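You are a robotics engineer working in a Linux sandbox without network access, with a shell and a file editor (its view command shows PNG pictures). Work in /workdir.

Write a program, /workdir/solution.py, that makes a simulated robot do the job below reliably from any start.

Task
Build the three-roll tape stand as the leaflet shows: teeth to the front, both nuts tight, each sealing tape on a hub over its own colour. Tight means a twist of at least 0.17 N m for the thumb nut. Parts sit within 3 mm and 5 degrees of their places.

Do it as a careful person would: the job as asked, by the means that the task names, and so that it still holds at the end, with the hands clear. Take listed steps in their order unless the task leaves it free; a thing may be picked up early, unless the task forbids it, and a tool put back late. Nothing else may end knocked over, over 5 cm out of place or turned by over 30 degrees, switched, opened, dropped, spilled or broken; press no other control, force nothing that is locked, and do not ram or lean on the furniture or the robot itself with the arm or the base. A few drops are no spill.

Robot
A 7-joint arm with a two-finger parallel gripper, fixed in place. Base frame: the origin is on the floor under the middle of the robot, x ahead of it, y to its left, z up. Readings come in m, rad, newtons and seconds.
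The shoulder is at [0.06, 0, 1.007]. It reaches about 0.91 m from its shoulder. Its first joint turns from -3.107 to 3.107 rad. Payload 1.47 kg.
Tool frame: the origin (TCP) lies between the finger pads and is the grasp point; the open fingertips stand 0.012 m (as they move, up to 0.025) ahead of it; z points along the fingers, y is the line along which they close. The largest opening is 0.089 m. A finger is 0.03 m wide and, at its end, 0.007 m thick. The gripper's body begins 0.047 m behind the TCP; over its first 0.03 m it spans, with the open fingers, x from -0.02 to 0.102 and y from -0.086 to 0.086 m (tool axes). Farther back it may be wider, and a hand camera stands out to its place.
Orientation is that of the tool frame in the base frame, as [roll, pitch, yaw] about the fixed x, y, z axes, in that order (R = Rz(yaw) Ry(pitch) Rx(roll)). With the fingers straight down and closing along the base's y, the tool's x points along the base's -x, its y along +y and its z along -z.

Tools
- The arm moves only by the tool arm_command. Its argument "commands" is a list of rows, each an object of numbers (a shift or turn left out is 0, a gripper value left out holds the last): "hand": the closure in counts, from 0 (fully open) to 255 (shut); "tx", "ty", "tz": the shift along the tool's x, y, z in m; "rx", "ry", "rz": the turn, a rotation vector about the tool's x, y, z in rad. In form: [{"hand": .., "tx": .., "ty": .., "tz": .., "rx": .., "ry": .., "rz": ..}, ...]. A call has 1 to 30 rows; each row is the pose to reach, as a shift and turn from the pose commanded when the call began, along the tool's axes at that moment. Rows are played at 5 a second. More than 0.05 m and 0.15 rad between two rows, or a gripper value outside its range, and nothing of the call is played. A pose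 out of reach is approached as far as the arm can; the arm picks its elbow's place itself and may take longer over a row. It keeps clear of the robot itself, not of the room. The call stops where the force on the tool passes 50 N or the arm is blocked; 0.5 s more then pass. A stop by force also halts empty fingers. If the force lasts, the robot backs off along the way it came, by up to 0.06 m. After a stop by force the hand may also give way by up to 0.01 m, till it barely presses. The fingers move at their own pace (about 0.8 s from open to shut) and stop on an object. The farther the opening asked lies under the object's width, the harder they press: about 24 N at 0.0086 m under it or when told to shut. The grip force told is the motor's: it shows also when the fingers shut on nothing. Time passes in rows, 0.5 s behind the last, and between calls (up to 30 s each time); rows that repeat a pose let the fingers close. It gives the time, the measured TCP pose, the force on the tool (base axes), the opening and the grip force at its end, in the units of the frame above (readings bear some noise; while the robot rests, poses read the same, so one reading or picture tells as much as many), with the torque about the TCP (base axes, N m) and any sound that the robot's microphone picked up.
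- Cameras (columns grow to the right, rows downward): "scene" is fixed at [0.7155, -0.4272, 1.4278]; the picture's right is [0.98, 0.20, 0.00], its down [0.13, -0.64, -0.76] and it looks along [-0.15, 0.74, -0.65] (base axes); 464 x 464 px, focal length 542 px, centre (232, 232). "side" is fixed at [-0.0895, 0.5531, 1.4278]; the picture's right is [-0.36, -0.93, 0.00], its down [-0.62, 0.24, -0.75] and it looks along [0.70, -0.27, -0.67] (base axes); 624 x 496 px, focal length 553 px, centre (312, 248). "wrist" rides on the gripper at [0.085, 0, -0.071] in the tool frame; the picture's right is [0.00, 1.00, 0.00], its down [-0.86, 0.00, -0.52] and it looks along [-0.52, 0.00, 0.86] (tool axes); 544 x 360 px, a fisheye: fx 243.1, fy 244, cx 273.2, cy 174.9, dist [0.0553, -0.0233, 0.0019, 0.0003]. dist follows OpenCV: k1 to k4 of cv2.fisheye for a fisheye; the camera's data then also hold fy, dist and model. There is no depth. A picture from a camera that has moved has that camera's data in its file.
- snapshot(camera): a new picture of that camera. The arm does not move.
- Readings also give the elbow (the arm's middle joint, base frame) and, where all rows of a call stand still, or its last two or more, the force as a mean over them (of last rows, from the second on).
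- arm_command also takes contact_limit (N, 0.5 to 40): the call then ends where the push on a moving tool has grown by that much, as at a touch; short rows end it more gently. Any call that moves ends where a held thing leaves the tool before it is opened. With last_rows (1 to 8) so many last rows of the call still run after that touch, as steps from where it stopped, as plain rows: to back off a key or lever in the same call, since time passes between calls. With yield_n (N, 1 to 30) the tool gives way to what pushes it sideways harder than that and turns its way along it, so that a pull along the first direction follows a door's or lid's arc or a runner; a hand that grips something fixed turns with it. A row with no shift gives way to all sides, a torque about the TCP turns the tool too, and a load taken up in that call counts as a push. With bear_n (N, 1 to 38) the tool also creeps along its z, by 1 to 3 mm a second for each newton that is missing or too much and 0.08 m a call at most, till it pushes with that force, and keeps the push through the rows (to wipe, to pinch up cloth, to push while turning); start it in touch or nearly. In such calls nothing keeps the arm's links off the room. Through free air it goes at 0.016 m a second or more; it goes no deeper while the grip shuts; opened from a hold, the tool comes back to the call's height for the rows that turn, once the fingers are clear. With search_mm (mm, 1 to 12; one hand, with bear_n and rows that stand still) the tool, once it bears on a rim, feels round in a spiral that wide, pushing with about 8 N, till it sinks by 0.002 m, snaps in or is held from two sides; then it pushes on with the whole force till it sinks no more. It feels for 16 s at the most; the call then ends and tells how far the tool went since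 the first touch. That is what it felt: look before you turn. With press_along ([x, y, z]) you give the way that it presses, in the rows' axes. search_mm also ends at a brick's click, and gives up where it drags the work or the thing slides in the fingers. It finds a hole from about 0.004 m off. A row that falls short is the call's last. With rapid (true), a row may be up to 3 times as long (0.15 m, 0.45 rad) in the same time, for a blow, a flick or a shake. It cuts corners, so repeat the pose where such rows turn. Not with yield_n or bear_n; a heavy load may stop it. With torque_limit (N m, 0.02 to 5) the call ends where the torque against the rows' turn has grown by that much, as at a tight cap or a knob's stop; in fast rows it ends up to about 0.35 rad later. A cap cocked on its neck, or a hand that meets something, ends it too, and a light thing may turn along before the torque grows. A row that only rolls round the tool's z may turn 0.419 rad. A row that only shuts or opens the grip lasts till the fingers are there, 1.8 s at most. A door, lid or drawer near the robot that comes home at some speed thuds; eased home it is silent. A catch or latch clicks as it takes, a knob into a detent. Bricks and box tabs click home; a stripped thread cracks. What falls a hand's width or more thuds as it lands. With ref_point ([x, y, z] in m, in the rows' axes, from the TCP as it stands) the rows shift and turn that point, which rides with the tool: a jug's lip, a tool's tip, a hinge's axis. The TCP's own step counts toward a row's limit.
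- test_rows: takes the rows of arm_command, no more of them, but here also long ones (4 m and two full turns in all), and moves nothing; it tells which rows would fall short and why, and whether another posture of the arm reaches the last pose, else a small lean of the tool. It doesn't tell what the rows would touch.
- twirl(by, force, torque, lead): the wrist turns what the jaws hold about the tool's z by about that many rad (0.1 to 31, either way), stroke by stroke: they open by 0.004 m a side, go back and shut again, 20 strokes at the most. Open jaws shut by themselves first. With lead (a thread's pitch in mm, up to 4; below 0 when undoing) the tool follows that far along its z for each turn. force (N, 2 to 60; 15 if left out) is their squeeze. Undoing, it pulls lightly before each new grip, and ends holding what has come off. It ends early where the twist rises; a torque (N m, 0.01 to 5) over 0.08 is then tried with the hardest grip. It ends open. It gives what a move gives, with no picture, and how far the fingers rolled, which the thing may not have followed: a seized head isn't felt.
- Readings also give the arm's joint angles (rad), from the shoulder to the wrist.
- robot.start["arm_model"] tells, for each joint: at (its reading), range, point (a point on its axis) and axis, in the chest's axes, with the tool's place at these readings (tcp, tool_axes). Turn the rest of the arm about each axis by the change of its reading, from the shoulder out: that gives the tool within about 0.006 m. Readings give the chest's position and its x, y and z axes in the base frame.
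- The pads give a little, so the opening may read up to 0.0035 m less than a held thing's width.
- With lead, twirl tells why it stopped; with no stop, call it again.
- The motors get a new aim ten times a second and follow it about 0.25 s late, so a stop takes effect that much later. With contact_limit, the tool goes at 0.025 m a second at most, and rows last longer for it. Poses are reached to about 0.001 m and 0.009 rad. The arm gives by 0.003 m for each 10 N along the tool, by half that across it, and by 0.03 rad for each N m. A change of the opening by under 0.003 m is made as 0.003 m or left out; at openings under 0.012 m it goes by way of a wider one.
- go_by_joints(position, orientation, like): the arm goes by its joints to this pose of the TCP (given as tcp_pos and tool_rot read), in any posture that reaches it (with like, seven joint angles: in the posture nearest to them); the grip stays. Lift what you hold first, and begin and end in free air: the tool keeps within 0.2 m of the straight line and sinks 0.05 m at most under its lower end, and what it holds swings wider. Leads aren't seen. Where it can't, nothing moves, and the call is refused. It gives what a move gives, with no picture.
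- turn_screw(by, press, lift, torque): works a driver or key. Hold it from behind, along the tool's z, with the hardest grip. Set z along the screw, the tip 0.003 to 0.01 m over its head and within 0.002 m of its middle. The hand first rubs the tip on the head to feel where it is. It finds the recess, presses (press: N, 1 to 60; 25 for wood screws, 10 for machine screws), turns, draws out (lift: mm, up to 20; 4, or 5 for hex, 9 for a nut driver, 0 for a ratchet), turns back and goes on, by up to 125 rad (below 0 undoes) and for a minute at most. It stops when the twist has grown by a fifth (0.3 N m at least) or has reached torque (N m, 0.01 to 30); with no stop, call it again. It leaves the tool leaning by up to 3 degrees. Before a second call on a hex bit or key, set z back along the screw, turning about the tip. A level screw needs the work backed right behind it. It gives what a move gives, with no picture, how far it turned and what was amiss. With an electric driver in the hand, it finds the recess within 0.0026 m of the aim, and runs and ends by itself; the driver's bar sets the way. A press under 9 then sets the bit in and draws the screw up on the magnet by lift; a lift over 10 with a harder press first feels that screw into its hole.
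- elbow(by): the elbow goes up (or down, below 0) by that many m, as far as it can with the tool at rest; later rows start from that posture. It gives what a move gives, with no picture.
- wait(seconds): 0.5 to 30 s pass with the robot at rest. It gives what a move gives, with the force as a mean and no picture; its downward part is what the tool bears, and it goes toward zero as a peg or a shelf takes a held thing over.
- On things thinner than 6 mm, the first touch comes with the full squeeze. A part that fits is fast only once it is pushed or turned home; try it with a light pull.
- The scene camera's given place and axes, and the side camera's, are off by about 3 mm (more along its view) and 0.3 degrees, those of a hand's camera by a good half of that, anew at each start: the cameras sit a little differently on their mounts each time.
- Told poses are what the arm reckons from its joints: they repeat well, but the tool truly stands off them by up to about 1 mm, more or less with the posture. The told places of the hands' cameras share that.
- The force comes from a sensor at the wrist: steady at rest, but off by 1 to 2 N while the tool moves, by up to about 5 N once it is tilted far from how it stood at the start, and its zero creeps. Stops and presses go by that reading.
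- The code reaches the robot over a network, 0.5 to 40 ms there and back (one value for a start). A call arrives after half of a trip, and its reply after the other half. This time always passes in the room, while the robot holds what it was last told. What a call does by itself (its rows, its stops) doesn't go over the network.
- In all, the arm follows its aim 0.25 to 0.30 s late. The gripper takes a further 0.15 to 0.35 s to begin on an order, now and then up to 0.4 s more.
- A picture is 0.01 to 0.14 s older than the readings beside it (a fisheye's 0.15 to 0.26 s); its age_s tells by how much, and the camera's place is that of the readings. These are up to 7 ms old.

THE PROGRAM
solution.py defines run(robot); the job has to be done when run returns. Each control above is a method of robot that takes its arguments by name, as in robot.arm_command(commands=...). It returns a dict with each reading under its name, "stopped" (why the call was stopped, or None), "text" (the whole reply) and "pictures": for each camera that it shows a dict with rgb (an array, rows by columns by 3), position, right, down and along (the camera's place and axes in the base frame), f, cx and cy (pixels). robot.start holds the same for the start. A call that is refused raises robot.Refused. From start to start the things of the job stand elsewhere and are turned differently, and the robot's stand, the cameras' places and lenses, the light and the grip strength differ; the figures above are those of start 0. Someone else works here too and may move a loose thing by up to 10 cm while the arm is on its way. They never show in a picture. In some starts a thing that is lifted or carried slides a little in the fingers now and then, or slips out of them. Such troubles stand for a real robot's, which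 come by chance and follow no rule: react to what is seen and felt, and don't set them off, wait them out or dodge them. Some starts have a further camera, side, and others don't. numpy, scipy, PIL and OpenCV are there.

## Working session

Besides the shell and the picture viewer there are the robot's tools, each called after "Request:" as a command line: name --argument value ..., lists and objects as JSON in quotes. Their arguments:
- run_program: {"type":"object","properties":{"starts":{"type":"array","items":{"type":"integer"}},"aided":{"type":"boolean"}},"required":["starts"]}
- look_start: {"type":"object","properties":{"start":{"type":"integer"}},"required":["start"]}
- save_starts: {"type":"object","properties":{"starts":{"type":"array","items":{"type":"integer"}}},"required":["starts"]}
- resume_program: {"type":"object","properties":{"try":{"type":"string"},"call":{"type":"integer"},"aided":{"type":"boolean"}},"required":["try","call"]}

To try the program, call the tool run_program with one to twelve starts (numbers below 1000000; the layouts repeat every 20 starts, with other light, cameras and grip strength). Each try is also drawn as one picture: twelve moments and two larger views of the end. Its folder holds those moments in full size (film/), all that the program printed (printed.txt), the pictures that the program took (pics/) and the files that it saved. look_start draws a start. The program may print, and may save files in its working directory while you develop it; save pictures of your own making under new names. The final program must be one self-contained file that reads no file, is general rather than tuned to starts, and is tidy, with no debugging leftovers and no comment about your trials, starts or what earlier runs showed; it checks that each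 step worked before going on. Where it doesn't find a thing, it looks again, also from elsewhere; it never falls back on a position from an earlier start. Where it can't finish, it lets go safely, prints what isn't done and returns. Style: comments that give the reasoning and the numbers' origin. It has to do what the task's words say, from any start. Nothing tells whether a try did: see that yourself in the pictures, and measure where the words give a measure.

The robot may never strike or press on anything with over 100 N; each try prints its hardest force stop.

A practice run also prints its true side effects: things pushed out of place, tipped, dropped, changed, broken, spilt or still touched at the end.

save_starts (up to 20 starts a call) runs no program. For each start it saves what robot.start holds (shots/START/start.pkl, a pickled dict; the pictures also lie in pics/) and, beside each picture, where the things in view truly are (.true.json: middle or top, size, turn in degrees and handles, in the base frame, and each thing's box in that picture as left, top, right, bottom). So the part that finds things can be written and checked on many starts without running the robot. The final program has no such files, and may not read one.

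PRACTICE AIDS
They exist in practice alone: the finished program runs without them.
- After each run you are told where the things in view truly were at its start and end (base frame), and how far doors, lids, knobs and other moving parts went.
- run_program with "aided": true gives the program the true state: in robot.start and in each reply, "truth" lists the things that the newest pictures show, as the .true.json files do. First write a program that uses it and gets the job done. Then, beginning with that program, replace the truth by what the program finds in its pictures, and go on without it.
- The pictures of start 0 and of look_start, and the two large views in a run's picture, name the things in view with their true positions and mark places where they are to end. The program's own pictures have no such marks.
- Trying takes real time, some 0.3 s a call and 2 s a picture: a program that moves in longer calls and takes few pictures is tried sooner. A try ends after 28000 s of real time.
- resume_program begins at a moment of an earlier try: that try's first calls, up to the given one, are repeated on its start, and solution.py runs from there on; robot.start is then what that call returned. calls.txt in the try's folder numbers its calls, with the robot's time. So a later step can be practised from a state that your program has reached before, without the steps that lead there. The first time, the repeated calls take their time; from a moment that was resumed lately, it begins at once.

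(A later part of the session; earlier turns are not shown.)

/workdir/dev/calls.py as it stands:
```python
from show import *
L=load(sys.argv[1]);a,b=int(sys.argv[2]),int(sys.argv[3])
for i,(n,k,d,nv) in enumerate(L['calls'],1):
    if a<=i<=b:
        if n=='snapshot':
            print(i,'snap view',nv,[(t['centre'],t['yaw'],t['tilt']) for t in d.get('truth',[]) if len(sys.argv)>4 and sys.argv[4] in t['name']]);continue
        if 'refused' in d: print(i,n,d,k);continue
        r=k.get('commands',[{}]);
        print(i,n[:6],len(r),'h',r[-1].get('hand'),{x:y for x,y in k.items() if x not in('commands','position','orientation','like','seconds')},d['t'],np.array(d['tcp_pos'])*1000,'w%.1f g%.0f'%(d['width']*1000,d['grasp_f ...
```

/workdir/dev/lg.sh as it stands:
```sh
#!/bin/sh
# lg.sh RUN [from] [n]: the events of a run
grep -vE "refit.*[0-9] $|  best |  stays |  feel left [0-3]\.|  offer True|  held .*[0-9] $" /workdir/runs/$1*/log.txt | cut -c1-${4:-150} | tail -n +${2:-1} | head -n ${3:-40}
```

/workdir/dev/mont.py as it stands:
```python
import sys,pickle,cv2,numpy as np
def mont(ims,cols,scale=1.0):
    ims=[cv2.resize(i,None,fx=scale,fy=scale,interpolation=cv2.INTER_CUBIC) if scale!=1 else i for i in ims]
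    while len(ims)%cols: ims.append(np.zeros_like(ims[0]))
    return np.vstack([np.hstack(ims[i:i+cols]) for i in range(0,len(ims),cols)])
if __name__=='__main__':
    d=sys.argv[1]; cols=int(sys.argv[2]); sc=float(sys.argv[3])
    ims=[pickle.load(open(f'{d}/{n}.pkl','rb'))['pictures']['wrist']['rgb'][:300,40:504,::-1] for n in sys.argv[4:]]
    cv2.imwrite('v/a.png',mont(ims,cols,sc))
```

Request:
run_program --starts '[60,61,62,63,64,65,66,67,68,69,70,71]' --aided true

```text
start 60: the program ran to its end; ended at 1191 s after 670 calls; force stops 0; side effects: none; picture: runs/030_start60/film.png
truly, at the start (base frame, m): tape stand base middle [0.629, 0.269, 0.769], turned 118.0 degrees; cheek plate middle [0.418, 0.555, 0.764], turned -36.0 degrees; cheek plate middle [0.447, 0.534, 0.764], turned -36.0 degrees; cheek plate middle [0.476, 0.513, 0.764], turned 144.0 degrees; cheek plate middle [0.505, 0.492, 0.764], turned -36.0 degrees; sealing tape middle [0.778, 0.061, 0.767], turned -51.0 degrees; roll hub middle [0.661, 0.062, 0.756], turned -51.0 degrees; sealing tape middle [0.847, 0.118, 0.767], turned -51.0 degrees; roll hub middle [0.731, 0.118, 0.756], turned -51.0 degrees; sealing tape middle [0.708, 0.004, 0.767], turned -51.0 degrees; roll hub middle [0.801, 0.175, 0.756], turned -51.0 degrees; guide rod middle [0.353, 0.419, 0.75], turned -39.0 degrees; tear bar middle [0.321, 0.38, 0.754], turned -39.0 degrees; thumb nut middle [0.419, 0.197, 0.737], turned -133.0 degrees; thumb nut middle [0.599, 0.084, 0.737], turned -1.0 degrees
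truly, at the end (base frame, m): tape stand base middle [0.629, 0.269, 0.769], turned 118.0 degrees; cheek plate middle [0.658, 0.214, 0.772], turned 118.0 degrees; cheek plate middle [0.638, 0.251, 0.772], turned 118.0 degrees; cheek plate middle [0.618, 0.288, 0.772], turned 118.0 degrees; cheek plate middle [0.599, 0.325, 0.772], turned 118.0 degrees; sealing tape middle [0.627, 0.22, 0.789], turned 25.0 degrees; roll hub middle [0.588, 0.295, 0.79], turned 28.0 degrees; sealing tape middle [0.607, 0.258, 0.789], turned 28.0 degrees; roll hub middle [0.627, 0.221, 0.79], turned -152.0 degrees; sealing tape middle [0.588, 0.295, 0.789], turned 28.0 degrees; roll hub middle [0.607, 0.258, 0.79], turned 28.0 degrees; guide rod middle [0.648, 0.28, 0.782], turned -62.0 degrees; tear bar middle [0.672, 0.294, 0.796], turned 118.0 degrees; thumb nut middle [0.631, 0.371, 0.803], turned 53.0 degrees; thumb nut middle [0.714, 0.216, 0.803], turned 106.0 degrees; tape stand leaflet middle [0.804, 0.465, 0.863], turned -47.0 degrees
The tape stand is built.

start 61: the program ran to its end; ended at 1203 s after 662 calls; force stops 0; side effects: none; picture: runs/030_start61/film.png
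truly, at the start (base frame, m): tape stand base middle [0.532, 0.342, 0.769], turned 149.0 degrees; cheek plate middle [0.345, 0.602, 0.764], turned -53.0 degrees; cheek plate middle [0.366, 0.573, 0.764], turned -53.0 degrees; cheek plate middle [0.388, 0.544, 0.764], turned 127.0 degrees; cheek plate middle [0.409, 0.515, 0.764], turned -53.0 degrees; sealing tape middle [0.686, 0.123, 0.767], turned -48.0 degrees; roll hub middle [0.57, 0.119, 0.756], turned -48.0 degrees; sealing tape middle [0.753, 0.183, 0.767], turned -48.0 degrees; roll hub middle [0.637, 0.179, 0.756], turned -48.0 degrees; sealing tape middle [0.619, 0.064, 0.767], turned -48.0 degrees; roll hub middle [0.704, 0.239, 0.756], turned -48.0 degrees; guide rod middle [0.253, 0.454, 0.75], turned -41.0 degrees; tear bar middle [0.221, 0.417, 0.754], turned -41.0 degrees; thumb nut middle [0.439, 0.243, 0.737], turned 179.0 degrees; thumb nut middle [0.374, 0.211, 0.737], turned -76.0 degrees; roll holder middle [0.668, 0.144, 0.742], turned -48.0 degrees
truly, at the end (base frame, m): tape stand base middle [0.532, 0.342, 0.769], turned 149.0 degrees; cheek plate middle [0.586, 0.309, 0.772], turned 149.0 degrees; cheek plate middle [0.55, 0.331, 0.772], turned 149.0 degrees; cheek plate middle [0.514, 0.353, 0.772], turned 149.0 degrees; cheek plate middle [0.478, 0.375, 0.772], turned 149.0 degrees; sealing tape middle [0.557, 0.299, 0.789], turned 59.0 degrees; roll hub middle [0.484, 0.344, 0.79], turned 59.0 degrees; sealing tape middle [0.519, 0.322, 0.789], turned 59.0 degrees; roll hub middle [0.556, 0.3, 0.79], turned -121.0 degrees; sealing tape middle [0.484, 0.344, 0.789], turned 59.0 degrees; roll hub middle [0.519, 0.322, 0.79], turned -122.0 degrees; guide rod middle [0.543,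 0.361, 0.782], turned -32.0 degrees; tear bar middle [0.557, 0.385, 0.796], turned 149.0 degrees; thumb nut middle [0.633, 0.339, 0.803], turned 104.0 degrees; thumb nut middle [0.482, 0.43, 0.803], turned -95.0 degrees; tape stand leaflet middle [0.72, 0.529, 0.863], turned -38.0 degrees
The tape stand is built.

start 62: the program ran to its end; ended at 1220 s after 690 calls; force stops 0; side effects: none; picture: runs/030_start62/film.png
truly, at the start (base frame, m): tape stand base middle [0.578, 0.342, 0.769], turned -42.0 degrees; cheek plate middle [0.369, 0.579, 0.764], turned -49.0 degrees; cheek plate middle [0.393, 0.552, 0.764], turned -49.0 degrees; cheek plate middle [0.416, 0.524, 0.764], turned 131.0 degrees; cheek plate middle [0.44, 0.497, 0.764], turned -49.0 degrees; sealing tape middle [0.727, 0.146, 0.767], turned -38.0 degrees; roll hub middle [0.614, 0.12, 0.756], turned -38.0 degrees; sealing tape middle [0.782, 0.217, 0.767], turned -38.0 degrees; roll hub middle [0.669, 0.191, 0.756], turned -38.0 degrees; sealing tape middle [0.672, 0.074, 0.767], turned -38.0 degrees; roll hub middle [0.724, 0.262, 0.756], turned -38.0 degrees; guide rod middle [0.319, 0.384, 0.75], turned -47.0 degrees; tear bar middle [0.282, 0.35, 0.754], turned -47.0 degrees; thumb nut middle [0.513, 0.25, 0.737], turned 52.0 degrees; thumb nut middle [0.468, 0.227, 0.737], turned -58.0 degrees
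truly, at the end (base frame, m): tape stand base middle [0.553, 0.38, 0.769], turned -49.0 degrees; cheek plate middle [0.512, 0.427, 0.772], turned -49.0 degrees; cheek plate middle [0.54, 0.396, 0.772], turned -49.0 degrees; cheek plate middle [0.568, 0.364, 0.772], turned -49.0 degrees; cheek plate middle [0.595, 0.333, 0.772], turned -49.0 degrees; sealing tape middle [0.543, 0.429, 0.789], turned 38.0 degrees; roll hub middle [0.599, 0.364, 0.79], turned 41.0 degrees; sealing tape middle [0.572, 0.395, 0.789], turned -139.0 degrees; roll hub middle [0.543, 0.429, 0.79], turned -139.0 degrees; sealing tape middle [0.599, 0.364, 0.789], turned -139.0 degrees; roll hub middle [0.572, 0.396, 0.79], turned -139.0 degrees; guide rod middle [0.537, 0.366, 0.782], turned 131.0 degrees; tear bar middle [0.516, 0.346, 0.796], turned -49.0 degrees; thumb nut middle [0.458, 0.414, 0.803], turned 42.0 degrees; thumb nut middle [0.573, 0.281, 0.803], turned 177.0 degrees; tape stand leaflet middle [0.688, 0.586, 0.863], turned -38.0 degrees
The tape stand is built.

start 63: the program ran to its end; ended at 1341 s after 770 calls; force stops 0; side effects: none; picture: runs/030_start63/film.png
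truly, at the start (base frame, m): tape stand base middle [0.504, -0.159, 0.769], turned -15.0 degrees; cheek plate middle [0.531, 0.169, 0.764], turned -89.0 degrees; cheek plate middle [0.532, 0.133, 0.764], turned -89.0 degrees; cheek plate middle [0.533, 0.097, 0.764], turned 91.0 degrees; cheek plate middle [0.534, 0.061, 0.764], turned -89.0 degrees; sealing tape middle [0.43, -0.429, 0.767], turned -86.0 degrees; roll hub middle [0.335, -0.361, 0.756], turned -86.0 degrees; sealing tape middle [0.52, -0.424, 0.767], turned -86.0 degrees; roll hub middle [0.425, -0.355, 0.756], turned -86.0 degrees; sealing tape middle [0.34, -0.435, 0.767], turned -86.0 degrees; roll hub middle [0.515, -0.35, 0.756], turned -86.0 degrees; guide rod middle [0.35, 0.114, 0.75], turned -91.0 degrees; tear bar middle [0.3, 0.114, 0.754], turned -91.0 degrees; thumb nut middle [0.327, -0.151, 0.737], turned -135.0 degrees; thumb nut middle [0.297, -0.201, 0.737], turned -124.0 degrees; roll holder middle [0.428, -0.401, 0.742], turned -86.0 degrees
truly, at the end (base frame, m): tape stand base middle [0.504, -0.159, 0.769], turned -16.0 degrees; cheek plate middle [0.443, -0.142, 0.772], turned -15.0 degrees; cheek plate middle [0.484, -0.153, 0.772], turned -16.0 degrees; cheek plate middle [0.525, -0.164, 0.772], turned -16.0 degrees; cheek plate middle [0.565, -0.176, 0.772], turned -15.0 degrees; sealing tape middle [0.469, -0.124, 0.789], turned 76.0 degrees; roll hub middle [0.551, -0.147, 0.79], turned 74.0 degrees; sealing tape middle [0.512, -0.136, 0.789], turned -106.0 degrees; roll hub middle [0.47, -0.124, 0.79], turned 76.0 degrees; sealing tape middle [0.552, -0.148, 0.789], turned 74.0 degrees; roll hub middle [0.512, -0.136, 0.79], turned -106.0 degrees; guide rod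 middle [0.499, -0.18, 0.782], turned -15.0 degrees; tear bar middle [0.491, -0.207, 0.796], turned -16.0 degrees; thumb nut middle [0.406, -0.184, 0.803], turned 44.0 degrees; thumb nut middle [0.575, -0.231, 0.803], turned 22.0 degrees; tape stand leaflet middle [0.785, -0.098, 0.863], turned -84.0 degrees
truly, parts that move: teal mailer right inner wall turns from 90 (shut) to 0 (open) degrees: 0 at the start, 0 to 0 on the way, 0 at the end
The tape stand is built.

start 64: the program ran to its end; ended at 1198 s after 686 calls; force stops 0; side effects: none; picture: runs/030_start64/film.png
truly, at the start (base frame, m): tape stand base middle [0.554, 0.472, 0.769], turned -123.0 degrees; cheek plate middle [0.335, 0.681, 0.764], turned -37.0 degrees; cheek plate middle [0.363, 0.659, 0.764], turned -37.0 degrees; cheek plate middle [0.392, 0.638, 0.764], turned 143.0 degrees; cheek plate middle [0.421, 0.616, 0.764], turned -37.0 degrees; sealing tape middle [0.722, 0.182, 0.767], turned -42.0 degrees; roll hub middle [0.606, 0.165, 0.756], turned -42.0 degrees; sealing tape middle [0.782, 0.249, 0.767], turned -42.0 degrees; roll hub middle [0.667, 0.232, 0.756], turned -42.0 degrees; sealing tape middle [0.661, 0.115, 0.767], turned -42.0 degrees; roll hub middle [0.727, 0.299, 0.756], turned -42.0 degrees; guide rod middle [0.294, 0.532, 0.75], turned -50.0 degrees; tear bar middle [0.256, 0.501, 0.754], turned -50.0 degrees; thumb nut middle [0.404, 0.376, 0.737], turned 77.0 degrees; thumb nut middle [0.616, 0.35, 0.737], turned -32.0 degrees
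truly, at the end (base frame, m): tape stand base middle [0.519, 0.397, 0.769], turned -108.0 degrees; cheek plate middle [0.538, 0.457, 0.772], turned -108.0 degrees; cheek plate middle [0.525, 0.417, 0.772], turned -108.0 degrees; cheek plate middle [0.513, 0.377, 0.772], turned -108.0 degrees; cheek plate middle [0.5, 0.337, 0.772], turned -108.0 degrees; sealing tape middle [0.555, 0.431, 0.789], turned -18.0 degrees; roll hub middle [0.529, 0.351, 0.79], turned -18.0 degrees; sealing tape middle [0.542, 0.389, 0.789], turned 162.0 degrees; roll hub middle [0.555, 0.43, 0.79], turned 162.0 degrees; sealing tape middle [0.529, 0.351, 0.789], turned 162.0 degrees; roll hub middle [0.542, 0.389, 0.79], turned 162.0 degrees; guide rod middle [0.498, 0.403, 0.782], turned 72.0 degrees; tear bar middle [0.472, 0.413, 0.796], turned -108.0 degrees; thumb nut middle [0.498, 0.496, 0.803], turned -106.0 degrees; thumb nut middle [0.444, 0.329, 0.803], turned -94.0 degrees; roll holder middle [0.701, 0.201, 0.742], turned -42.0 degrees
The tape stand is built.

start 65: the program ran to its end; ended at 1758 s after 964 calls; force stops 0; side effects: none; picture: runs/030_start65/film.png
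truly, at the start (base frame, m): tape stand base middle [0.553, 0.303, 0.769], turned 8.0 degrees; cheek plate middle [0.348, 0.529, 0.764], turned -35.0 degrees; cheek plate middle [0.378, 0.508, 0.764], turned -35.0 degrees; cheek plate middle [0.407, 0.487, 0.764], turned 145.0 degrees; cheek plate middle [0.436, 0.467, 0.764], turned -35.0 degrees; sealing tape middle [0.777, 0.089, 0.767], turned -43.0 degrees; roll hub middle [0.661, 0.074, 0.756], turned -43.0 degrees; sealing tape middle [0.838, 0.155, 0.767], turned -43.0 degrees; roll hub middle [0.722, 0.14, 0.756], turned -43.0 degrees; sealing tape middle [0.715, 0.024, 0.767], turned -43.0 degrees; roll hub middle [0.784, 0.206, 0.756], turned -43.0 degrees; guide rod middle [0.277, 0.39, 0.75], turned -59.0 degrees; tear bar middle [0.235, 0.365, 0.754], turned -59.0 degrees; thumb nut middle [0.406, 0.183, 0.737], turned 135.0 degrees; thumb nut middle [0.476, 0.109, 0.737], turned 93.0 degrees; bar holder middle [0.254, 0.376, 0.74], turned -59.0 degrees
truly, at the end (base frame, m): tape stand base middle [0.538, 0.3, 0.769], turned -30.0 degrees; cheek plate middle [0.484, 0.331, 0.772], turned -30.0 degrees; cheek plate middle [0.521, 0.31, 0.772], turned -30.0 degrees; cheek plate middle [0.557, 0.289, 0.772], turned -30.0 degrees; cheek plate middle [0.593, 0.268, 0.772], turned -30.0 degrees; sealing tape middle [0.514, 0.342, 0.789], turned 63.0 degrees; roll hub middle [0.587, 0.299, 0.79], turned -120.0 degrees; sealing tape middle [0.552, 0.32, 0.789], turned -120.0 degrees; roll hub middle [0.514, 0.341, 0.79], turned 62.0 degrees; sealing tape middle [0.588, 0.299, 0.789], turned -120.0 degrees; roll hub middle [0.552, 0.32, 0.79], turned -120.0 degrees; guide rod middle [0.528, 0.28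, 0.782], turned -30.0 degrees; tear bar middle [0.514, 0.256, 0.796], turned -30.0 degrees; thumb nut middle [0.589, 0.212, 0.803], turned 14.0 degrees; thumb nut middle [0.437, 0.3, 0.803], turned -68.0 degrees; cheek holder middle [0.392, 0.498, 0.737], turned -35.0 degrees
The tape stand is built.

start 66: the program ran to its end; ended at 1143 s after 653 calls; force stops 0; side effects: none; picture: runs/030_start66/film.png
truly, at the start (base frame, m): tape stand base middle [0.519, 0.275, 0.769], turned -41.0 degrees; cheek plate middle [0.355, 0.523, 0.764], turned -48.0 degrees; cheek plate middle [0.379, 0.496, 0.764], turned -48.0 degrees; cheek plate middle [0.403, 0.469, 0.764], turned 132.0 degrees; cheek plate middle [0.427, 0.443, 0.764], turned -48.0 degrees; sealing tape middle [0.647, 0.043, 0.767], turned -44.0 degrees; roll hub middle [0.531, 0.029, 0.756], turned -44.0 degrees; sealing tape middle [0.709, 0.109, 0.767], turned -44.0 degrees; roll hub middle [0.593, 0.094, 0.756], turned -44.0 degrees; sealing tape middle [0.585, -0.022, 0.767], turned -44.0 degrees; roll hub middle [0.655, 0.16, 0.756], turned -44.0 degrees; guide rod middle [0.261, 0.36, 0.75], turned -73.0 degrees; tear bar middle [0.214, 0.345, 0.754], turned -73.0 degrees; thumb nut middle [0.332, 0.231, 0.737], turned -29.0 degrees; thumb nut middle [0.446, 0.166, 0.737], turned 9.0 degrees; bar holder middle [0.235, 0.352, 0.74], turned -73.0 degrees
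truly, at the end (base frame, m): tape stand base middle [0.519, 0.275, 0.769], turned -40.0 degrees; cheek plate middle [0.471, 0.316, 0.772], turned -40.0 degrees; cheek plate middle [0.503, 0.289, 0.772], turned -40.0 degrees; cheek plate middle [0.535, 0.262, 0.772], turned -40.0 degrees; cheek plate middle [0.567, 0.234, 0.772], turned -40.0 degrees; sealing tape middle [0.503, 0.321, 0.789], turned 49.0 degrees; roll hub middle [0.566, 0.268, 0.79], turned 50.0 degrees; sealing tape middle [0.535, 0.293, 0.789], turned -131.0 degrees; roll hub middle [0.504, 0.32, 0.79], turned 50.0 degrees; sealing tape middle [0.566, 0.268, 0.789], turned 50.0 degrees; roll hub middle [0.534, 0.293, 0.79], turned -131.0 degrees; guide rod middle [0.506, 0.258, 0.782], turned -40.0 degrees; tear bar middle [0.485, 0.237, 0.796], turned -41.0 degrees; thumb nut middle [0.553, 0.18, 0.803], turned -141.0 degrees; thumb nut middle [0.419, 0.294, 0.803], turned -78.0 degrees; roll holder middle [0.626, 0.063, 0.742], turned -44.0 degrees
The tape stand is built.

start 67: the program ran to its end; ended at 1232 s after 676 calls; force stops 0; side effects: none; picture: runs/030_start67/film.png
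truly, at the start (base frame, m): tape stand base middle [0.562, 0.301, 0.769], turned 132.0 degrees; cheek plate middle [0.362, 0.558, 0.764], turned -56.0 degrees; cheek plate middle [0.382, 0.528, 0.764], turned -56.0 degrees; cheek plate middle [0.403, 0.498, 0.764], turned 124.0 degrees; cheek plate middle [0.423, 0.469, 0.764], turned -56.0 degrees; sealing tape middle [0.7, 0.08, 0.767], turned -45.0 degrees; roll hub middle [0.584, 0.069, 0.756], turned -45.0 degrees; sealing tape middle [0.764, 0.143, 0.767], turned -45.0 degrees; roll hub middle [0.648, 0.132, 0.756], turned -45.0 degrees; sealing tape middle [0.636, 0.016, 0.767], turned -45.0 degrees; roll hub middle [0.711, 0.196, 0.756], turned -45.0 degrees; guide rod middle [0.296, 0.398, 0.75], turned -46.0 degrees; tear bar middle [0.261, 0.364, 0.754], turned -46.0 degrees; thumb nut middle [0.462, 0.218, 0.737], turned -163.0 degrees; thumb nut middle [0.409, 0.166, 0.737], turned -14.0 degrees; bar holder middle [0.276, 0.379, 0.74], turned -46.0 degrees
truly, at the end (base frame, m): tape stand base middle [0.562, 0.301, 0.769], turned 132.0 degrees; cheek plate middle [0.604, 0.255, 0.772], turned 132.0 degrees; cheek plate middle [0.576, 0.285, 0.772], turned 132.0 degrees; cheek plate middle [0.548, 0.317, 0.772], turned 132.0 degrees; cheek plate middle [0.52, 0.349, 0.772], turned 132.0 degrees; sealing tape middle [0.572, 0.254, 0.789], turned -140.0 degrees; roll hub middle [0.517, 0.316, 0.79], turned 41.0 degrees; sealing tape middle [0.544, 0.285, 0.789], turned 42.0 degrees; roll hub middle [0.572, 0.254, 0.79], turned -136.0 degrees; sealing tape middle [0.517, 0.316, 0.789], turned 42.0 degrees; roll hub middle [0.544, 0.285, 0.79], turned 41.0 degrees; guide rod middle [0.578, 0.316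, 0.782], turned 132.0 degrees; tear bar middle [0.599, 0.335, 0.796], turned 132.0 degrees; thumb nut middle [0.658, 0.269, 0.803], turned 132.0 degrees; thumb nut middle [0.54, 0.4, 0.803], turned -8.0 degrees; tape stand leaflet middle [0.676, 0.507, 0.863], turned -44.0 degrees
The tape stand is built.

start 68: the program ran to its end; ended at 1192 s after 680 calls; force stops 0; side effects: none; picture: runs/030_start68/film.png
truly, at the start (base frame, m): tape stand base middle [0.693, 0.268, 0.769], turned 157.0 degrees; cheek plate middle [0.439, 0.504, 0.764], turned -49.0 degrees; cheek plate middle [0.463, 0.477, 0.764], turned -49.0 degrees; cheek plate middle [0.487, 0.45, 0.764], turned 131.0 degrees; cheek plate middle [0.51, 0.422, 0.764], turned -49.0 degrees; sealing tape middle [0.829, 0.03, 0.767], turned -52.0 degrees; roll hub middle [0.713, 0.033, 0.756], turned -52.0 degrees; sealing tape middle [0.9, 0.085, 0.767], turned -52.0 degrees; roll hub middle [0.784, 0.088, 0.756], turned -52.0 degrees; sealing tape middle [0.758, -0.025, 0.767], turned -52.0 degrees; roll hub middle [0.855, 0.143, 0.756], turned -52.0 degrees; guide rod middle [0.395, 0.353, 0.75], turned -50.0 degrees; tear bar middle [0.357, 0.321, 0.754], turned -50.0 degrees; thumb nut middle [0.5, 0.219, 0.737], turned -22.0 degrees; thumb nut middle [0.534, 0.179, 0.737], turned 141.0 degrees; bar holder middle [0.374, 0.335, 0.74], turned -50.0 degrees
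truly, at the end (base frame, m): tape stand base middle [0.62, 0.248, 0.769], turned 122.0 degrees; cheek plate middle [0.654, 0.195, 0.772], turned 122.0 degrees; cheek plate middle [0.631, 0.23, 0.772], turned 122.0 degrees; cheek plate middle [0.609, 0.266, 0.772], turned 122.0 degrees; cheek plate middle [0.587, 0.302, 0.772], turned 122.0 degrees; sealing tape middle [0.622, 0.2, 0.789], turned 34.0 degrees; roll hub middle [0.578, 0.271, 0.79], turned 32.0 degrees; sealing tape middle [0.6, 0.236, 0.789], turned 32.0 degrees; roll hub middle [0.622, 0.2, 0.79], turned -147.0 degrees; sealing tape middle [0.578, 0.271, 0.789], turned 32.0 degrees; roll hub middle [0.6, 0.236, 0.79], turned 32.0 degrees; guide rod middle [0.638, 0.26, 0.782], turned -58.0 degrees; tear bar middle [0.662, 0.275, 0.796], turned 122.0 degrees; thumb nut middle [0.615, 0.349, 0.803], turned -158.0 degrees; thumb nut middle [0.71, 0.2, 0.803], turned 120.0 degrees; cheek holder middle [0.475, 0.463, 0.737], turned -49.0 degrees
The tape stand is built.

start 69: the program ran to its end; ended at 1250 s after 713 calls; force stops 0; side effects: none; picture: runs/030_start69/film.png
truly, at the start (base frame, m): tape stand base middle [0.541, 0.394, 0.769], turned -114.0 degrees; cheek plate middle [0.354, 0.641, 0.764], turned -38.0 degrees; cheek plate middle [0.382, 0.618, 0.764], turned -38.0 degrees; cheek plate middle [0.41, 0.596, 0.764], turned 142.0 degrees; cheek plate middle [0.439, 0.574, 0.764], turned -38.0 degrees; sealing tape middle [0.727, 0.206, 0.767], turned -45.0 degrees; roll hub middle [0.611, 0.195, 0.756], turned -45.0 degrees; sealing tape middle [0.791, 0.27, 0.767], turned -45.0 degrees; roll hub middle [0.675, 0.259, 0.756], turned -45.0 degrees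; sealing tape middle [0.663, 0.143, 0.767], turned -45.0 degrees; roll hub middle [0.738, 0.322, 0.756], turned -45.0 degrees; guide rod middle [0.236, 0.498, 0.75], turned -39.0 degrees; tear bar middle [0.205, 0.459, 0.754], turned -39.0 degrees; thumb nut middle [0.394, 0.279, 0.737], turned 119.0 degrees; thumb nut middle [0.46, 0.249, 0.737], turned -39.0 degrees; roll holder middle [0.707, 0.226, 0.742], turned -45.0 degrees
truly, at the end (base frame, m): tape stand base middle [0.541, 0.394, 0.769], turned -114.0 degrees; cheek plate middle [0.568, 0.451, 0.772], turned -115.0 degrees; cheek plate middle [0.55, 0.412, 0.772], turned -114.0 degrees; cheek plate middle [0.533, 0.374, 0.772], turned -114.0 degrees; cheek plate middle [0.516, 0.336, 0.772], turned -114.0 degrees; sealing tape middle [0.582, 0.423, 0.789], turned 158.0 degrees; roll hub middle [0.546, 0.346, 0.79], turned -25.0 degrees; sealing tape middle [0.563, 0.384, 0.789], turned 156.0 degrees; roll hub middle [0.581, 0.422, 0.79], turned 156.0 degrees; sealing tape middle [0.546, 0.346, 0.789], turned 155.0 degrees; roll hub middle [0.563, 0.384, 0.79], turned 156.0 degrees; guide rod middle [0.522, 0.403, 0.782], turned -115.0 degrees; tear bar middle [0.496, 0.413, 0.796], turned 66.0 degrees; thumb nut middle [0.459, 0.334, 0.803], turned 43.0 degrees; thumb nut middle [0.532, 0.495, 0.803], turned 173.0 degrees; tape stand leaflet middle [0.753, 0.552, 0.863], turned -48.0 degrees
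The tape stand is built.

start 70: the program ran to its end; ended at 4709 s after 2998 calls; force stops 0; side effects: none; picture: runs/030_start70/film.png
truly, at the start (base frame, m): tape stand base middle [0.428, 0.291, 0.769], turned -39.0 degrees; cheek plate middle [0.279, 0.528, 0.764], turned -41.0 degrees; cheek plate middle [0.306, 0.505, 0.764], turned -41.0 degrees; cheek plate middle [0.333, 0.481, 0.764], turned 139.0 degrees; cheek plate middle [0.361, 0.458, 0.764], turned -41.0 degrees; sealing tape middle [0.593, 0.078, 0.767], turned -39.0 degrees; roll hub middle [0.479, 0.056, 0.756], turned -39.0 degrees; sealing tape middle [0.65, 0.148, 0.767], turned -39.0 degrees; roll hub middle [0.536, 0.125, 0.756], turned -39.0 degrees; sealing tape middle [0.536, 0.009, 0.767], turned -39.0 degrees; roll hub middle [0.593, 0.195, 0.756], turned -39.0 degrees; guide rod middle [0.177, 0.428, 0.75], turned -32.0 degrees; tear bar middle [0.151, 0.386, 0.754], turned -32.0 degrees; thumb nut middle [0.343, 0.148, 0.737], turned 78.0 degrees; thumb nut middle [0.406, 0.152, 0.737], turned 149.0 degrees; roll holder middle [0.571, 0.096, 0.742], turned -39.0 degrees
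truly, at the end (base frame, m): tape stand base middle [0.427, 0.29, 0.769], turned -39.0 degrees; cheek plate middle [0.379, 0.33, 0.772], turned -39.0 degrees; cheek plate middle [0.412, 0.304, 0.772], turned -39.0 degrees; cheek plate middle [0.444, 0.277, 0.772], turned -39.0 degrees; cheek plate middle [0.476, 0.25, 0.772], turned -39.0 degrees; sealing tape middle [0.408, 0.334, 0.783], turned 48.0 degrees; roll hub middle [0.479, 0.056, 0.756], turned -39.0 degrees; sealing tape middle [0.65, 0.148, 0.767], turned -39.0 degrees; roll hub middle [0.477, 0.281, 0.802], turned -33.0 degrees; sealing tape middle [0.536, 0.009, 0.767], turned -39.0 degrees; roll hub middle [0.593, 0.195, 0.756], turned -39.0 degrees; guide rod middle [0.414, 0.273, 0.782], turned -40.0 degrees; tear bar middle [0.395, 0.251, 0.796], turned -39.0 degrees; thumb nut middle [0.328, 0.307, 0.803], turned 157.0 degrees; thumb nut middle [0.463, 0.196, 0.803], turned -149.0 degrees; cheek holder middle [0.32, 0.493, 0.737], turned -41.0 degrees
FAILED TimeoutError('real time cap')
TimeoutError: real time cap

start 71: the program ran to its end; ended at 1179 s after 671 calls; force stops 0; side effects: none; picture: runs/030_start71/film.png
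truly, at the start (base frame, m): tape stand base middle [0.509, -0.191, 0.769], turned 128.0 degrees; cheek plate middle [0.567, 0.099, 0.764], turned -104.0 degrees; cheek plate middle [0.558, 0.064, 0.764], turned -104.0 degrees; cheek plate middle [0.549, 0.029, 0.764], turned 76.0 degrees; cheek plate middle [0.54, -0.005, 0.764], turned -104.0 degrees; sealing tape middle [0.47, -0.441, 0.767], turned -93.0 degrees; roll hub middle [0.384, -0.362, 0.756], turned -93.0 degrees; sealing tape middle [0.56, -0.446, 0.767], turned -93.0 degrees; roll hub middle [0.474, -0.367, 0.756], turned -93.0 degrees; sealing tape middle [0.38, -0.436, 0.767], turned -93.0 degrees; roll hub middle [0.564, -0.372, 0.756], turned -93.0 degrees; guide rod middle [0.35, 0.094, 0.75], turned -86.0 degrees; tear bar middle [0.301, 0.091, 0.754], turned -86.0 degrees; thumb nut middle [0.309, -0.06, 0.737], turned 130.0 degrees; thumb nut middle [0.353, -0.171, 0.737], turned -21.0 degrees; roll holder middle [0.472, -0.413, 0.742], turned -93.0 degrees
truly, at the end (base frame, m): tape stand base middle [0.509, -0.191, 0.769], turned 129.0 degrees; cheek plate middle [0.548, -0.24, 0.772], turned 129.0 degrees; cheek plate middle [0.522, -0.208, 0.772], turned 128.0 degrees; cheek plate middle [0.496, -0.175, 0.772], turned 129.0 degrees; cheek plate middle [0.47, -0.141, 0.772], turned 129.0 degrees; sealing tape middle [0.518, -0.241, 0.789], turned 42.0 degrees; roll hub middle [0.465, -0.174, 0.79], turned -142.0 degrees; sealing tape middle [0.49, -0.206, 0.789], turned 38.0 degrees; roll hub middle [0.518, -0.24, 0.79], turned -140.0 degrees; sealing tape middle [0.465, -0.174, 0.789], turned 38.0 degrees; roll hub middle [0.491, -0.207, 0.79], turned -142.0 degrees; guide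 rod middle [0.526, -0.177, 0.782], turned -52.0 degrees; tear bar middle [0.548, -0.159, 0.796], turned 129.0 degrees; thumb nut middle [0.493, -0.091, 0.803], turned 42.0 degrees; thumb nut middle [0.603, -0.229, 0.803], turned -146.0 degrees; roll holder middle [0.472, -0.413, 0.742], turned -93.0 degrees
truly, parts that move: teal mailer right inner wall turns from 90 (shut) to 0 (open) degrees: 0 at the start, 0 to 0 on the way, 0 at the end
The tape stand is built.
```

```bash
cd /workdir/dev && sh lg.sh 030_start70 18 70 170; for s in 60 61 62 63 64 65 66 67 68 69 71; do echo == $s; grep -E "Trying|GONE|REFUSED|STOP|NEWKEY|WEAK" /workdir/runs/030_start$s/log.txt | cut -c1-130 | head -12; done
```

```text
[193 v35 412s] ADVANCE ['fitting a cheek plate'] []
[209 v38 421s]   GONE cheek plate 3 0.15/0.17 [-1  2 -1 29 30 22] err [ 1.  1. 45.] tilt 0
[209 v38 464s] spy 6 r 160 cheek plate [478. 251. 743.] up [0.0, -0.0, 1.0] 0.56 err [ 1. -0. -1.] tilt 0
[209 v38 464s] ADVANCE ['fitting a guide rod'] []
[210 v38 470s] choose guide rod ('cost 0.0 w8 lean 45/45 room 4.3', [415.0, 274.0, 781.0], [-1.0, 0.0, 0.0])
[239 v43 485s]   feel left 6.2 calls 2 [-1.  -0.5 -1. ]
[244 v44 488s] ADVANCE ['fitting a tear bar'] []
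[245 v44 488s] choose tear bar ('cost 0.6 w20 lean 0/0 room 12.3', [397.0, 252.0, 787.0], [0.0, 0.0, 1.0])
[278 v50 503s] ADVANCE ['fitting a thumb nut'] []
[279 v50 504s] choose thumb nut ('cost 0.0 w24 lean 0/0 room 3.3', [329.0, 308.0, 807.0], [0.0, 0.0, 1.0])
[310 v56 518s] ADVANCE ['tightening a thumb nut'] []
[344 v58 606s]   tight True [(6.3, ''), (6.3, ''), (6.3, ''), (6.3, ''), (6.3, ''), (6.3, ''), (0.8, 'twist')] [0.31, 0.33]
[344 v58 606s] ADVANCE ['fitting a thumb nut'] []
[345 v58 607s] choose thumb nut ('cost 0.0 w24 lean 0/0 room 3.3', [465.0, 196.0, 808.0], [0.0, 0.0, 1.0])
[371 v63 620s]   feel left 7.8 calls 2 [-0.2 -0.1  0. ]
[379 v64 635s] ADVANCE ['tightening a thumb nut'] []
[416 v66 727s]   tight True [(6.3, ''), (6.3, ''), (6.3, ''), (6.3, ''), (6.3, ''), (5.8, 'twist')] [0.18, 0.22, 0.22, 0.16, 0.14, 0.09, 0.06, 0.02]
[416 v66 727s] ADVANCE ['fitting a roll of tape'] []
[417 v66 729s] choose roll hub ('cost 0.0 w31 lean 30/30 room 11.9', [594.0, 79.0, 766.0], [0.0, 0.0, 1.0])
[432 v69 736s]   held roll hub [-1.3  1.2  2.  -0.7 -4.3 -0.4] 0.63 w30.4 err [ 1. -0. -1.] tilt 0 SLID
[438 v70 741s]   held roll hub [ -0.8  -1.    2.3   0.6 -19.1   0.4] 0.61 w30.4 err [ 1.  2. -4.] tilt 5 SLID
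[445 v71 744s]   feel left 22.8 calls 2 [-0.9 -0.2  0.3]
[445 v71 744s]   offer False [ 0.2 -0.8 21.3 -5.3  2.6 -5.1]
[458 v73 750s]   feel left 22.9 calls 2 [-1.  -0.1 -0.1]
[458 v73 750s]   offer False [ 0.1  0.4 21.4  4.2  0.8  3.7]
[471 v75 755s]   feel left 21.6 calls 2 [-0.8 -0.2 -0.2]
[471 v75 755s]   offer False [-0.7 -1.1 20.1 -5.9 -2.9 -4.7]
[481 v77 759s]   held roll hub [-1.8  0.2  2.6 -0.1 -8.8 -0.1] 0.50 w30.4 err [ 1.  3. -3.] tilt 5 SLID
[484 v77 761s]   feel left 22.1 calls 2 [-1.4 -0.2  0.8]
[484 v77 761s]   offer False [-0.2 -0.1 20.6 -0.1 -1.2  4.9]
Trying again: the roll hub doesn't go in
[484 v77 761s] ADVANCE ['fitting a roll of tape'] ['roll hub', 'roll hub']
[487 v77 763s]   feel left 37.8 calls 2 [-1.2 -0.1  0.4]
[504 v80 771s] tape is sealing tape [591.  77. 767.] [0. 0. 1.]
[518 v83 783s] spy 7 r 160 roll hub [594. 195. 756.] up [-0.0, -0.0, 1.0] 0.00 err [1. 0. 0.] tilt 0
[533 v86 795s] spy 8 r 300 roll hub [592.  77. 786.] up [-0.67, 0.0, 0.74] 0.00 err [ 0. -2.  1.] tilt 35
[548 v89 805s] spy 9 r 100 roll hub [593.  78. 786.] up [-0.67, -0.0, 0.74] 0.00 err [ 1. -1.  1.] tilt 35
REFUSED go_by_joints it found no way there; nothing moved {'position': [0.3993888139794151, -0.12327902954487391, 1.0479070624862217], 'like': [-0.3803116559831583, -0.85
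[563 v92 816s] spy 10 r 300 roll hub [480.  56. 756.] up [-0.0, -0.0, 1.0] 0.00 err [1. 0. 0.] tilt 0
[578 v95 826s] spy 11 r 100 roll hub [537.   9. 765.] up [-0.0, -0.0, 1.0] 0.67 err [ 58. -47.   9.] tilt 0
[592 v98 836s] spy 12 r 100 roll hub [479.  56. 756.] up [-0.0, -0.0, 1.0] 0.00 err [0. 0. 0.] tilt 0
[607 v101 847s] spy 13 r 300 roll hub [390. 334. 813.] up [-0.79, -0.0, 0.62] 0.30 err [-203.  139.   57.] tilt 0
[621 v104 856s] spy 14 r 100 roll hub [390. 310. 779.] up [-1.0, -0.0, -0.01] 0.23 err [-203.  115.   23.] tilt 0
REFUSED go_by_joints it found no way there; nothing moved {'position': [0.3993888139794151, -0.12327902954487391, 1.0479070624862217], 'like': [-0.3830271469491273, -0.85
[637 v107 867s] spy 15 r 300 roll hub [603. 196. 753.] up [-0.67, 0.0, 0.74] 0.00 err [10.  1. -3.] tilt 0
[653 v110 876s] spy 16 r 100 roll hub [594. 195. 756.] up [-0.0, -0.0, 1.0] 0.00 err [ 1.  0. -0.] tilt 0
[669 v113 887s] spy 17 r 300 roll hub [390. 333. 814.] up [-0.78, 0.0, 0.62] 0.28 err [-203.  138.   58.] tilt 0
[683 v116 895s] spy 18 r 100 roll hub [288. 234. 795.] up [-0.78, -0.0, 0.63] 0.24 err [-191.  178.   39.] tilt 0
REFUSED go_by_joints it found no way there; nothing moved {'position': [0.3993888139794151, -0.12327902954487391, 1.0479070624862217], 'like': [-0.39206047675989053, -0.8
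[699 v119 906s] spy 19 r 300 roll hub [603. 196. 753.] up [-0.67, 0.0, 0.74] 0.00 err [10.  1. -3.] tilt 0
Trying again: the roll hub is nowhere to be seen
[699 v119 906s] ADVANCE ['fitting a roll of tape'] ['roll hub', 'roll hub', 'roll hub']
[716 v122 913s] tape is sealing tape [591.  77. 767.] [0. 0. 1.]
[730 v125 922s] spy 20 r 160 roll hub [594. 195. 757.] up [-0.0, 0.0, 1.0] 0.00 err [1. 0. 1.] tilt 0
[745 v128 933s] spy 21 r 300 roll hub [592.  77. 788.] up [-0.67, -0.0, 0.74] 0.00 err [ 0. -2.  3.] tilt 35
[760 v131 941s] spy 22 r 100 roll hub [593.  78. 786.] up [-0.67, -0.0, 0.74] 0.00 err [ 1. -1.  1.] tilt 35
REFUSED go_by_joints it found no way there; nothing moved {'position': [0.3993888139794151, -0.12327902954487391, 1.0479070624862217], 'like': [-0.37460945504475696, -0.8
[775 v134 952s] spy 23 r 300 roll hub [480.  56. 755.] up [-0.0, -0.0, 1.0] 0.00 err [ 1. -0. -1.] tilt 0
[790 v137 961s] spy 24 r 100 roll hub [537.   9. 765.] up [-0.0, -0.0, 1.0] 0.67 err [ 58. -47.   9.] tilt 0
[804 v140 969s] spy 25 r 100 roll hub [479.  56. 756.] up [-0.0, 0.0, 1.0] 0.00 err [ 0.  0. -0.] tilt 0
[819 v143 980s] spy 26 r 300 roll hub [384. 333. 809.] up [-0.79, -0.0, 0.62] 0.33 err [-209.  138.   53.] tilt 0
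[833 v146 988s] spy 27 r 100 roll hub [284. 239. 797.] up [-0.78, 0.0, 0.62] 0.24 err [-195.  183.   41.] tilt 0
REFUSED go_by_joints it found no way there; nothing moved {'position': [0.3993888139794151, -0.12327902954487391, 1.0479070624862217], 'like': [-0.3627129721493296, -0.85
[849 v149 999s] spy 28 r 300 roll hub [603. 196. 753.] up [-0.67, 0.0, 0.74] 0.00 err [10.  1. -3.] tilt 0
[865 v152 1009s] spy 29 r 100 roll hub [594. 195. 756.] up [-0.0, -0.0, 1.0] 0.00 err [ 1.  0. -0.] tilt 0
[881 v155 1020s] spy 30 r 300 roll hub [391. 335. 814.] up [-0.78, 0.0, 0.62] 0.31 err [-202.  140.   58.] tilt 0
[895 v158 1028s] spy 31 r 100 roll hub [388. 312. 773.] up [-1.0, 0.0, 0.08] 0.25 err [-205.  117.   17.] tilt 0
REFUSED go_by_joints it found no way there; nothing moved {'position': [0.3993888139794151, -0.12327902954487391, 1.0479070624862217], 'like': [-0.3683556938820467, -0.85
[911 v161 1040s] spy 32 r 300 roll hub [603. 196. 754.] up [-0.67, 0.0, 0.74] 0.00 err [10.  1. -2.] tilt 0
Trying again: the roll hub is nowhere to be seen
== 60
   STOP 105 arm_command stopped in row 3: it sank and bears again, or is held from two sides; the commanded pose i
   STOP 178 arm_command stopped in row 3: it sank and bears again, or is held from two sides; the commanded pose i
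   STOP 391 arm_command stopped in row 3: it sank and bears again, or is held from two sides; the commanded pose i
REFUSED go_by_joints it found no way there; nothing moved {'position': [0.655536452474805, 0.09684381045290179, 0.8976595556585495
== 61
   STOP 139 arm_command stopped in row 3: it sank and bears again, or is held from two sides; the commanded pose i
   STOP 175 arm_command stopped in row 3: it sank and bears again, or is held from two sides; the commanded pose i
   STOP 211 arm_command stopped in row 3: it sank and bears again, or is held from two sides; the commanded pose i
== 62
REFUSED go_by_joints it found no way there; nothing moved {'position': [0.6354132088915113, 0.19508539468335145, 0.880492397211532
REFUSED go_by_joints it found no way there; nothing moved {'position': [0.6286415111143893, 0.22840674335418937, 0.883502651982493
== 63
   STOP 140 arm_command stopped in row 3: it sank and bears again, or is held from two sides; the commanded pose i
REFUSED go_by_joints it found no way there; nothing moved {'position': [0.49074820088210835, -0.1787815243452893, 0.87308193968831
REFUSED go_by_joints it found no way there; nothing moved {'position': [0.5205329682377836, -0.4242567397484551, 0.893831696315565
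NEWKEY 514 arm_command out of reach, approached as far as the arm can row 10 (row 10: the arm is stretched; short by 0.006 m and 0
NEWKEY 516 arm_command out of reach, approached as far as the arm can row 1 (row 1: the arm is stretched; short by 0.004 m and 0.0
Trying again: the arm fell short
REFUSED go_by_joints it found no way there; nothing moved {'position': [0.5208173392499983, -0.42463991191305567, 0.89382064975725
NEWKEY 572 arm_command out of reach, approached as far as the arm can row 5 (row 5: the arm is stretched; short by 0.002 m and 0.0
NEWKEY 574 arm_command out of reach, approached as far as the arm can row 1 (row 1: the arm is stretched; short by 0.003 m and 0.0
Trying again: the arm fell short
[613 v96 781s]   GONE roll hub 3 0.02/0.07 [ 2 -2 -1  9 13  0] err [ 10. -21.   8.] tilt 82
== 64
REFUSED go_by_joints it found no way there; nothing moved {'position': [0.4737367510209523, 0.4133180415341675, 0.8752514186582564
REFUSED go_by_joints it found no way there; nothing moved {'position': [0.49665384489857134, 0.39773279672593836, 0.87339797527521
   STOP 403 arm_command stopped in row 3: it sank and bears again, or is held from two sides; the commanded pose i
REFUSED go_by_joints it found no way there; nothing moved {'position': [0.5950216875826562, 0.21165898174946426, 0.893536566433389
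== 65
REFUSED go_by_joints it found no way there; nothing moved {'position': [0.309719747953181, -0.11196094915802496, 1.034108271748774
[91 v16 361s]   refit base [0. 0. 0. 0. 0. 0.] 0.15 WEAK err [ 2. -1.  0.] tilt 0
Trying again: the base is not where it was
[107 v19 369s]   GONE base 3 0.14/0.16 [-2 -1  4  0  0 26] err [ 2. -1.  0.] tilt 0
[121 v21 382s]   refit base [ 0.  0.  0.  0.  0. -0.] 0.16 WEAK err [1. 0. 0.] tilt 0
Trying again: the base is not where it was
[137 v24 390s]   GONE base 3 0.14/0.17 [-1 -2  4  0  0 20] err [1. 0. 0.] tilt 0
[151 v26 402s]   refit base [0. 0. 0. 0. 0. 0.] 0.16 WEAK err [ 1. -1.  0.] tilt 0
Trying again: the base is not where it was
[167 v29 411s]   GONE base 3 0.15/0.18 [-1 -1  1  0  0 48] err [ 1. -1.  0.] tilt 0
   STOP 179 arm_command stopped in row 5: the held thing left the tool; the commanded pose is now the measured one
Trying again: the arm was stopped: stopped in row 5: the held thing left the tool; the commanded pose is now the measured one
== 66
   STOP 136 arm_command stopped in row 3: it sank and bears again, or is held from two sides; the commanded pose i
== 67
   STOP 138 arm_command stopped in row 3: it sank and bears again, or is held from two sides; the commanded pose i
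[393 v64 618s]   GONE thumb nut 1 0.62/0.73 [ 2 -1  4 -3 -9  0] err [ 0. -0. -2.] tilt 0
== 68
   STOP 205 arm_command stopped in row 3: it sank and bears again, or is held from two sides; the commanded pose i
== 69
   STOP 274 arm_command stopped in row 3: it sank and bears again, or is held from two sides; the commanded pose i
REFUSED go_by_joints it found no way there; nothing moved {'position': [0.6637904662360747, 0.14338045201465652, 0.894940305799918
NEWKEY 573 arm_command out of reach, approached as far as the arm can row 7 (row 7: the arm is stretched; short by 0.005 m and 0.1
NEWKEY 575 arm_command out of reach, approached as far as the arm can row 1 (row 1: the arm is stretched; short by 0.003 m and 0.0
Trying again: the arm fell short
== 71
   STOP 277 arm_command stopped in row 3: it sank and bears again, or is held from two sides; the commanded pose i
REFUSED go_by_joints it found no way there; nothing moved {'position': [0.4177546213477657, -0.28775813975901676, 0.90060127100759
REFUSED go_by_joints it found no way there; nothing moved {'position': [0.4286455456173188, -0.2582097677108202, 0.894353937698195
```

```bash
cd /workdir/dev && sed -n '/417 v66/,/487 v77/p' /workdir/runs/030_start70/log.txt | cut -c1-170; python3 show.py 030_start70 3 1.4 68 69 70 71 72 73; python3 calls.py 030_start70 428 447 | cut -c1-200
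```

```text
[417 v66 729s] choose roll hub ('cost 0.0 w31 lean 30/30 room 11.9', [594.0, 79.0, 766.0], [0.0, 0.0, 1.0])
[422 v67 731s]   refit roll hub [-0.4  0.  -0.7  0.   0.   0. ] 0.78 
[425 v68 732s]   refit roll hub [-0.2 -0.  -0.1  0.   0.  -0. ] 0.81 
[425 v68 732s]   refit roll hub [-0.   0.  -0.3  0.   0.   0. ] 0.78 
[426 v68 733s]   feel left 1.0 calls 1 [-0.5 -0.5  0.8]
[432 v69 736s]   held roll hub [-1.3  1.2  2.  -0.7 -4.3 -0.4] 0.63 w30.4 err [ 1. -0. -1.] tilt 0 SLID
[438 v70 741s]   held roll hub [ -0.8  -1.    2.3   0.6 -19.1   0.4] 0.61 w30.4 err [ 1.  2. -4.] tilt 5 SLID
[438 v70 741s]   refit sealing tape [-0.2 -0.1  0.2  0.   0.  -0. ] 0.68 
[442 v71 742s]   held roll hub [-0.   0.1 -0.1 -0.  -2.2 -0. ] 0.54 w30.4 err [ 1.  2. -3.] tilt 6 
[442 v71 742s]   refit sealing tape [-0.1  0.1  0.2  0.   0.   0. ] 0.62 
[445 v71 744s]   feel left 22.8 calls 2 [-0.9 -0.2  0.3]
[445 v71 744s]   offer False [ 0.2 -0.8 21.3 -5.3  2.6 -5.1]
[451 v72 747s]   held roll hub [ 0.2 -0.4  0.2  0.1  1.7  0.1] 0.59 w30.4 err [ 1.  2. -3.] tilt 6 
[451 v72 747s]   refit sealing tape [ 0.1 -0.3  0.2  0.   0.  -0. ] 0.71 
[455 v73 748s]   held roll hub [-0.1  0.4 -0.1 -0.2 -2.9 -0.1] 0.51 w30.4 err [ 1.  2. -3.] tilt 6 
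[455 v73 748s]   refit sealing tape [-0.2  0.1 -0.2  0.   0.   0. ] 0.62 
[458 v73 750s]   feel left 22.9 calls 2 [-1.  -0.1 -0.1]
[458 v73 750s]   offer False [ 0.1  0.4 21.4  4.2  0.8  3.7]
[464 v74 752s]   held roll hub [-0.1 -0.4 -0.1  0.3 -2.3  0.1] 0.66 w30.4 err [ 1.  2. -4.] tilt 6 
[464 v74 752s]   refit sealing tape [ 0.2  0.4  0.1  0.   0.  -0. ] 0.74 
[468 v75 754s]   held roll hub [ 0.1  0.1  0.2 -0.1 -0.1  0. ] 0.64 w30.4 err [ 1.  2. -4.] tilt 7 
[468 v75 754s]   refit sealing tape [-0.4 -0.6 -0.1  0.   0.  -0. ] 0.68 
[471 v75 755s]   feel left 21.6 calls 2 [-0.8 -0.2 -0.2]
[471 v75 755s]   offer False [-0.7 -1.1 20.1 -5.9 -2.9 -4.7]
[477 v76 758s]   held roll hub [ 0.  -0.   0.  -0.   0.1  0. ] 0.62 w30.4 err [ 1.  2. -4.] tilt 7 
[477 v76 758s]   refit sealing tape [-2.  -2.3  0.2  0.   0.  -0. ] 0.70 
[481 v77 759s]   held roll hub [-1.8  0.2  2.6 -0.1 -8.8 -0.1] 0.50 w30.4 err [ 1.  3. -3.] tilt 5 SLID
[481 v77 759s]   refit sealing tape [-0.2  0.4  0.1  0.   0.   0. ] 0.61 
[484 v77 761s]   feel left 22.1 calls 2 [-1.4 -0.2  0.8]
[484 v77 761s]   offer False [-0.2 -0.1 20.6 -0.1 -1.2  4.9]
Trying again: the roll hub doesn't go in
[484 v77 761s] ADVANCE ['fitting a roll of tape'] ['roll hub', 'roll hub']
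[487 v77 763s]   feel left 37.8 calls 2 [-1.2 -0.1  0.4]
428 arm_co 4 h None {} 949.7 [537.2 125.7 800.1] w30.4 g22 [-0.6, -0.3, 0.4]   {}
429 arm_co 5 h None {} 951.3 [537.4 124.5 894.6] w30.4 g21 [-0.3, -0.4, -0.1]   {}
430 wait 1 h None {} 952.3 [537.3 124.8 894.3] w30.4 g21 [-0.5, -0.2, 0.1]   {}
431 snap view 69 []
432 wait 1 h None {} 953.3 [537.3 124.8 894.4] w30.4 g21 [-0.2, -0.2, -0.1]   {}
433 go_by_ 1 h None {} 956.6 [566.3 101.7 895.2] w30.4 g21 [-0.5, -0.2, 0.4] [0.2, 0.4, 0.0, 1.6, 0.0, 1.3, 0.0]  {}
434 go_by_ 1 h None {} 959.9 [594.9  79.4 897.2] w30.4 g21 [-0.8, -0.2, -0.1] [0.4, 0.5, -0.0, 1.6, -0.5, 1.3, 2.2]  {}
435 arm_co 3 h None {} 961.0 [594.   78.5 852.7] w30.4 g21 [-0.9, -0.2, -0.6]   {}
436 wait 1 h None {} 962.0 [594.   78.6 853. ] w30.4 g21 [-1.0, -0.2, -0.7]   {}
437 snap view 70 []
438 wait 1 h None {} 963.0 [594.   78.6 852.9] w30.4 g21 [-0.8, -0.2, -0.7]   {}
439 arm_co 2 h None {} 964.1 [592.5  79.2 838. ] w30.4 g20 [-1.0, -0.3, -0.3]   {}
440 wait 1 h None {} 965.1 [592.7  79.2 838.2] w30.4 g21 [-0.8, -0.4, -0.3]   {}
441 snap view 71 []
442 wait 1 h None {} 966.1 [592.7  79.2 838.2] w30.4 g21 [-0.8, -0.4, -0.2]   {}
443 arm_co 2 h None {} 967.1 [592.4  79.3 827.4] w30.4 g21 [-0.8, -0.4, -0.4]   {}
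444 arm_co 11 h None {'contact_limit': 4.0} 968.5 [592.7  79.1 822.1] w30.4 g21 [-1.0, -0.2, 0.2]  stopped in row 4: the force on the tool changed by {}
445 arm_co 9 h None {'contact_limit': 4.0} 969.5 [592.7  79.2 822.1] w30.4 g21 [-0.9, -0.2, 0.3]  stopped in row 3: the force on the tool changed by {}
446 arm_co 5 h None {} 971.1 [592.4  79.  898.6] w30.4 g20 [-0.6, -0.2, -0.3]   {}
447 go_by_ 1 h None {} 971.9 [593.7  79.6 899.5] w30.4 g21 [-0.9, -0.5, -0.3] [0.4, 0.5, -0.0, 1.6, -0.5, 1.4, 2.2]  {}
```

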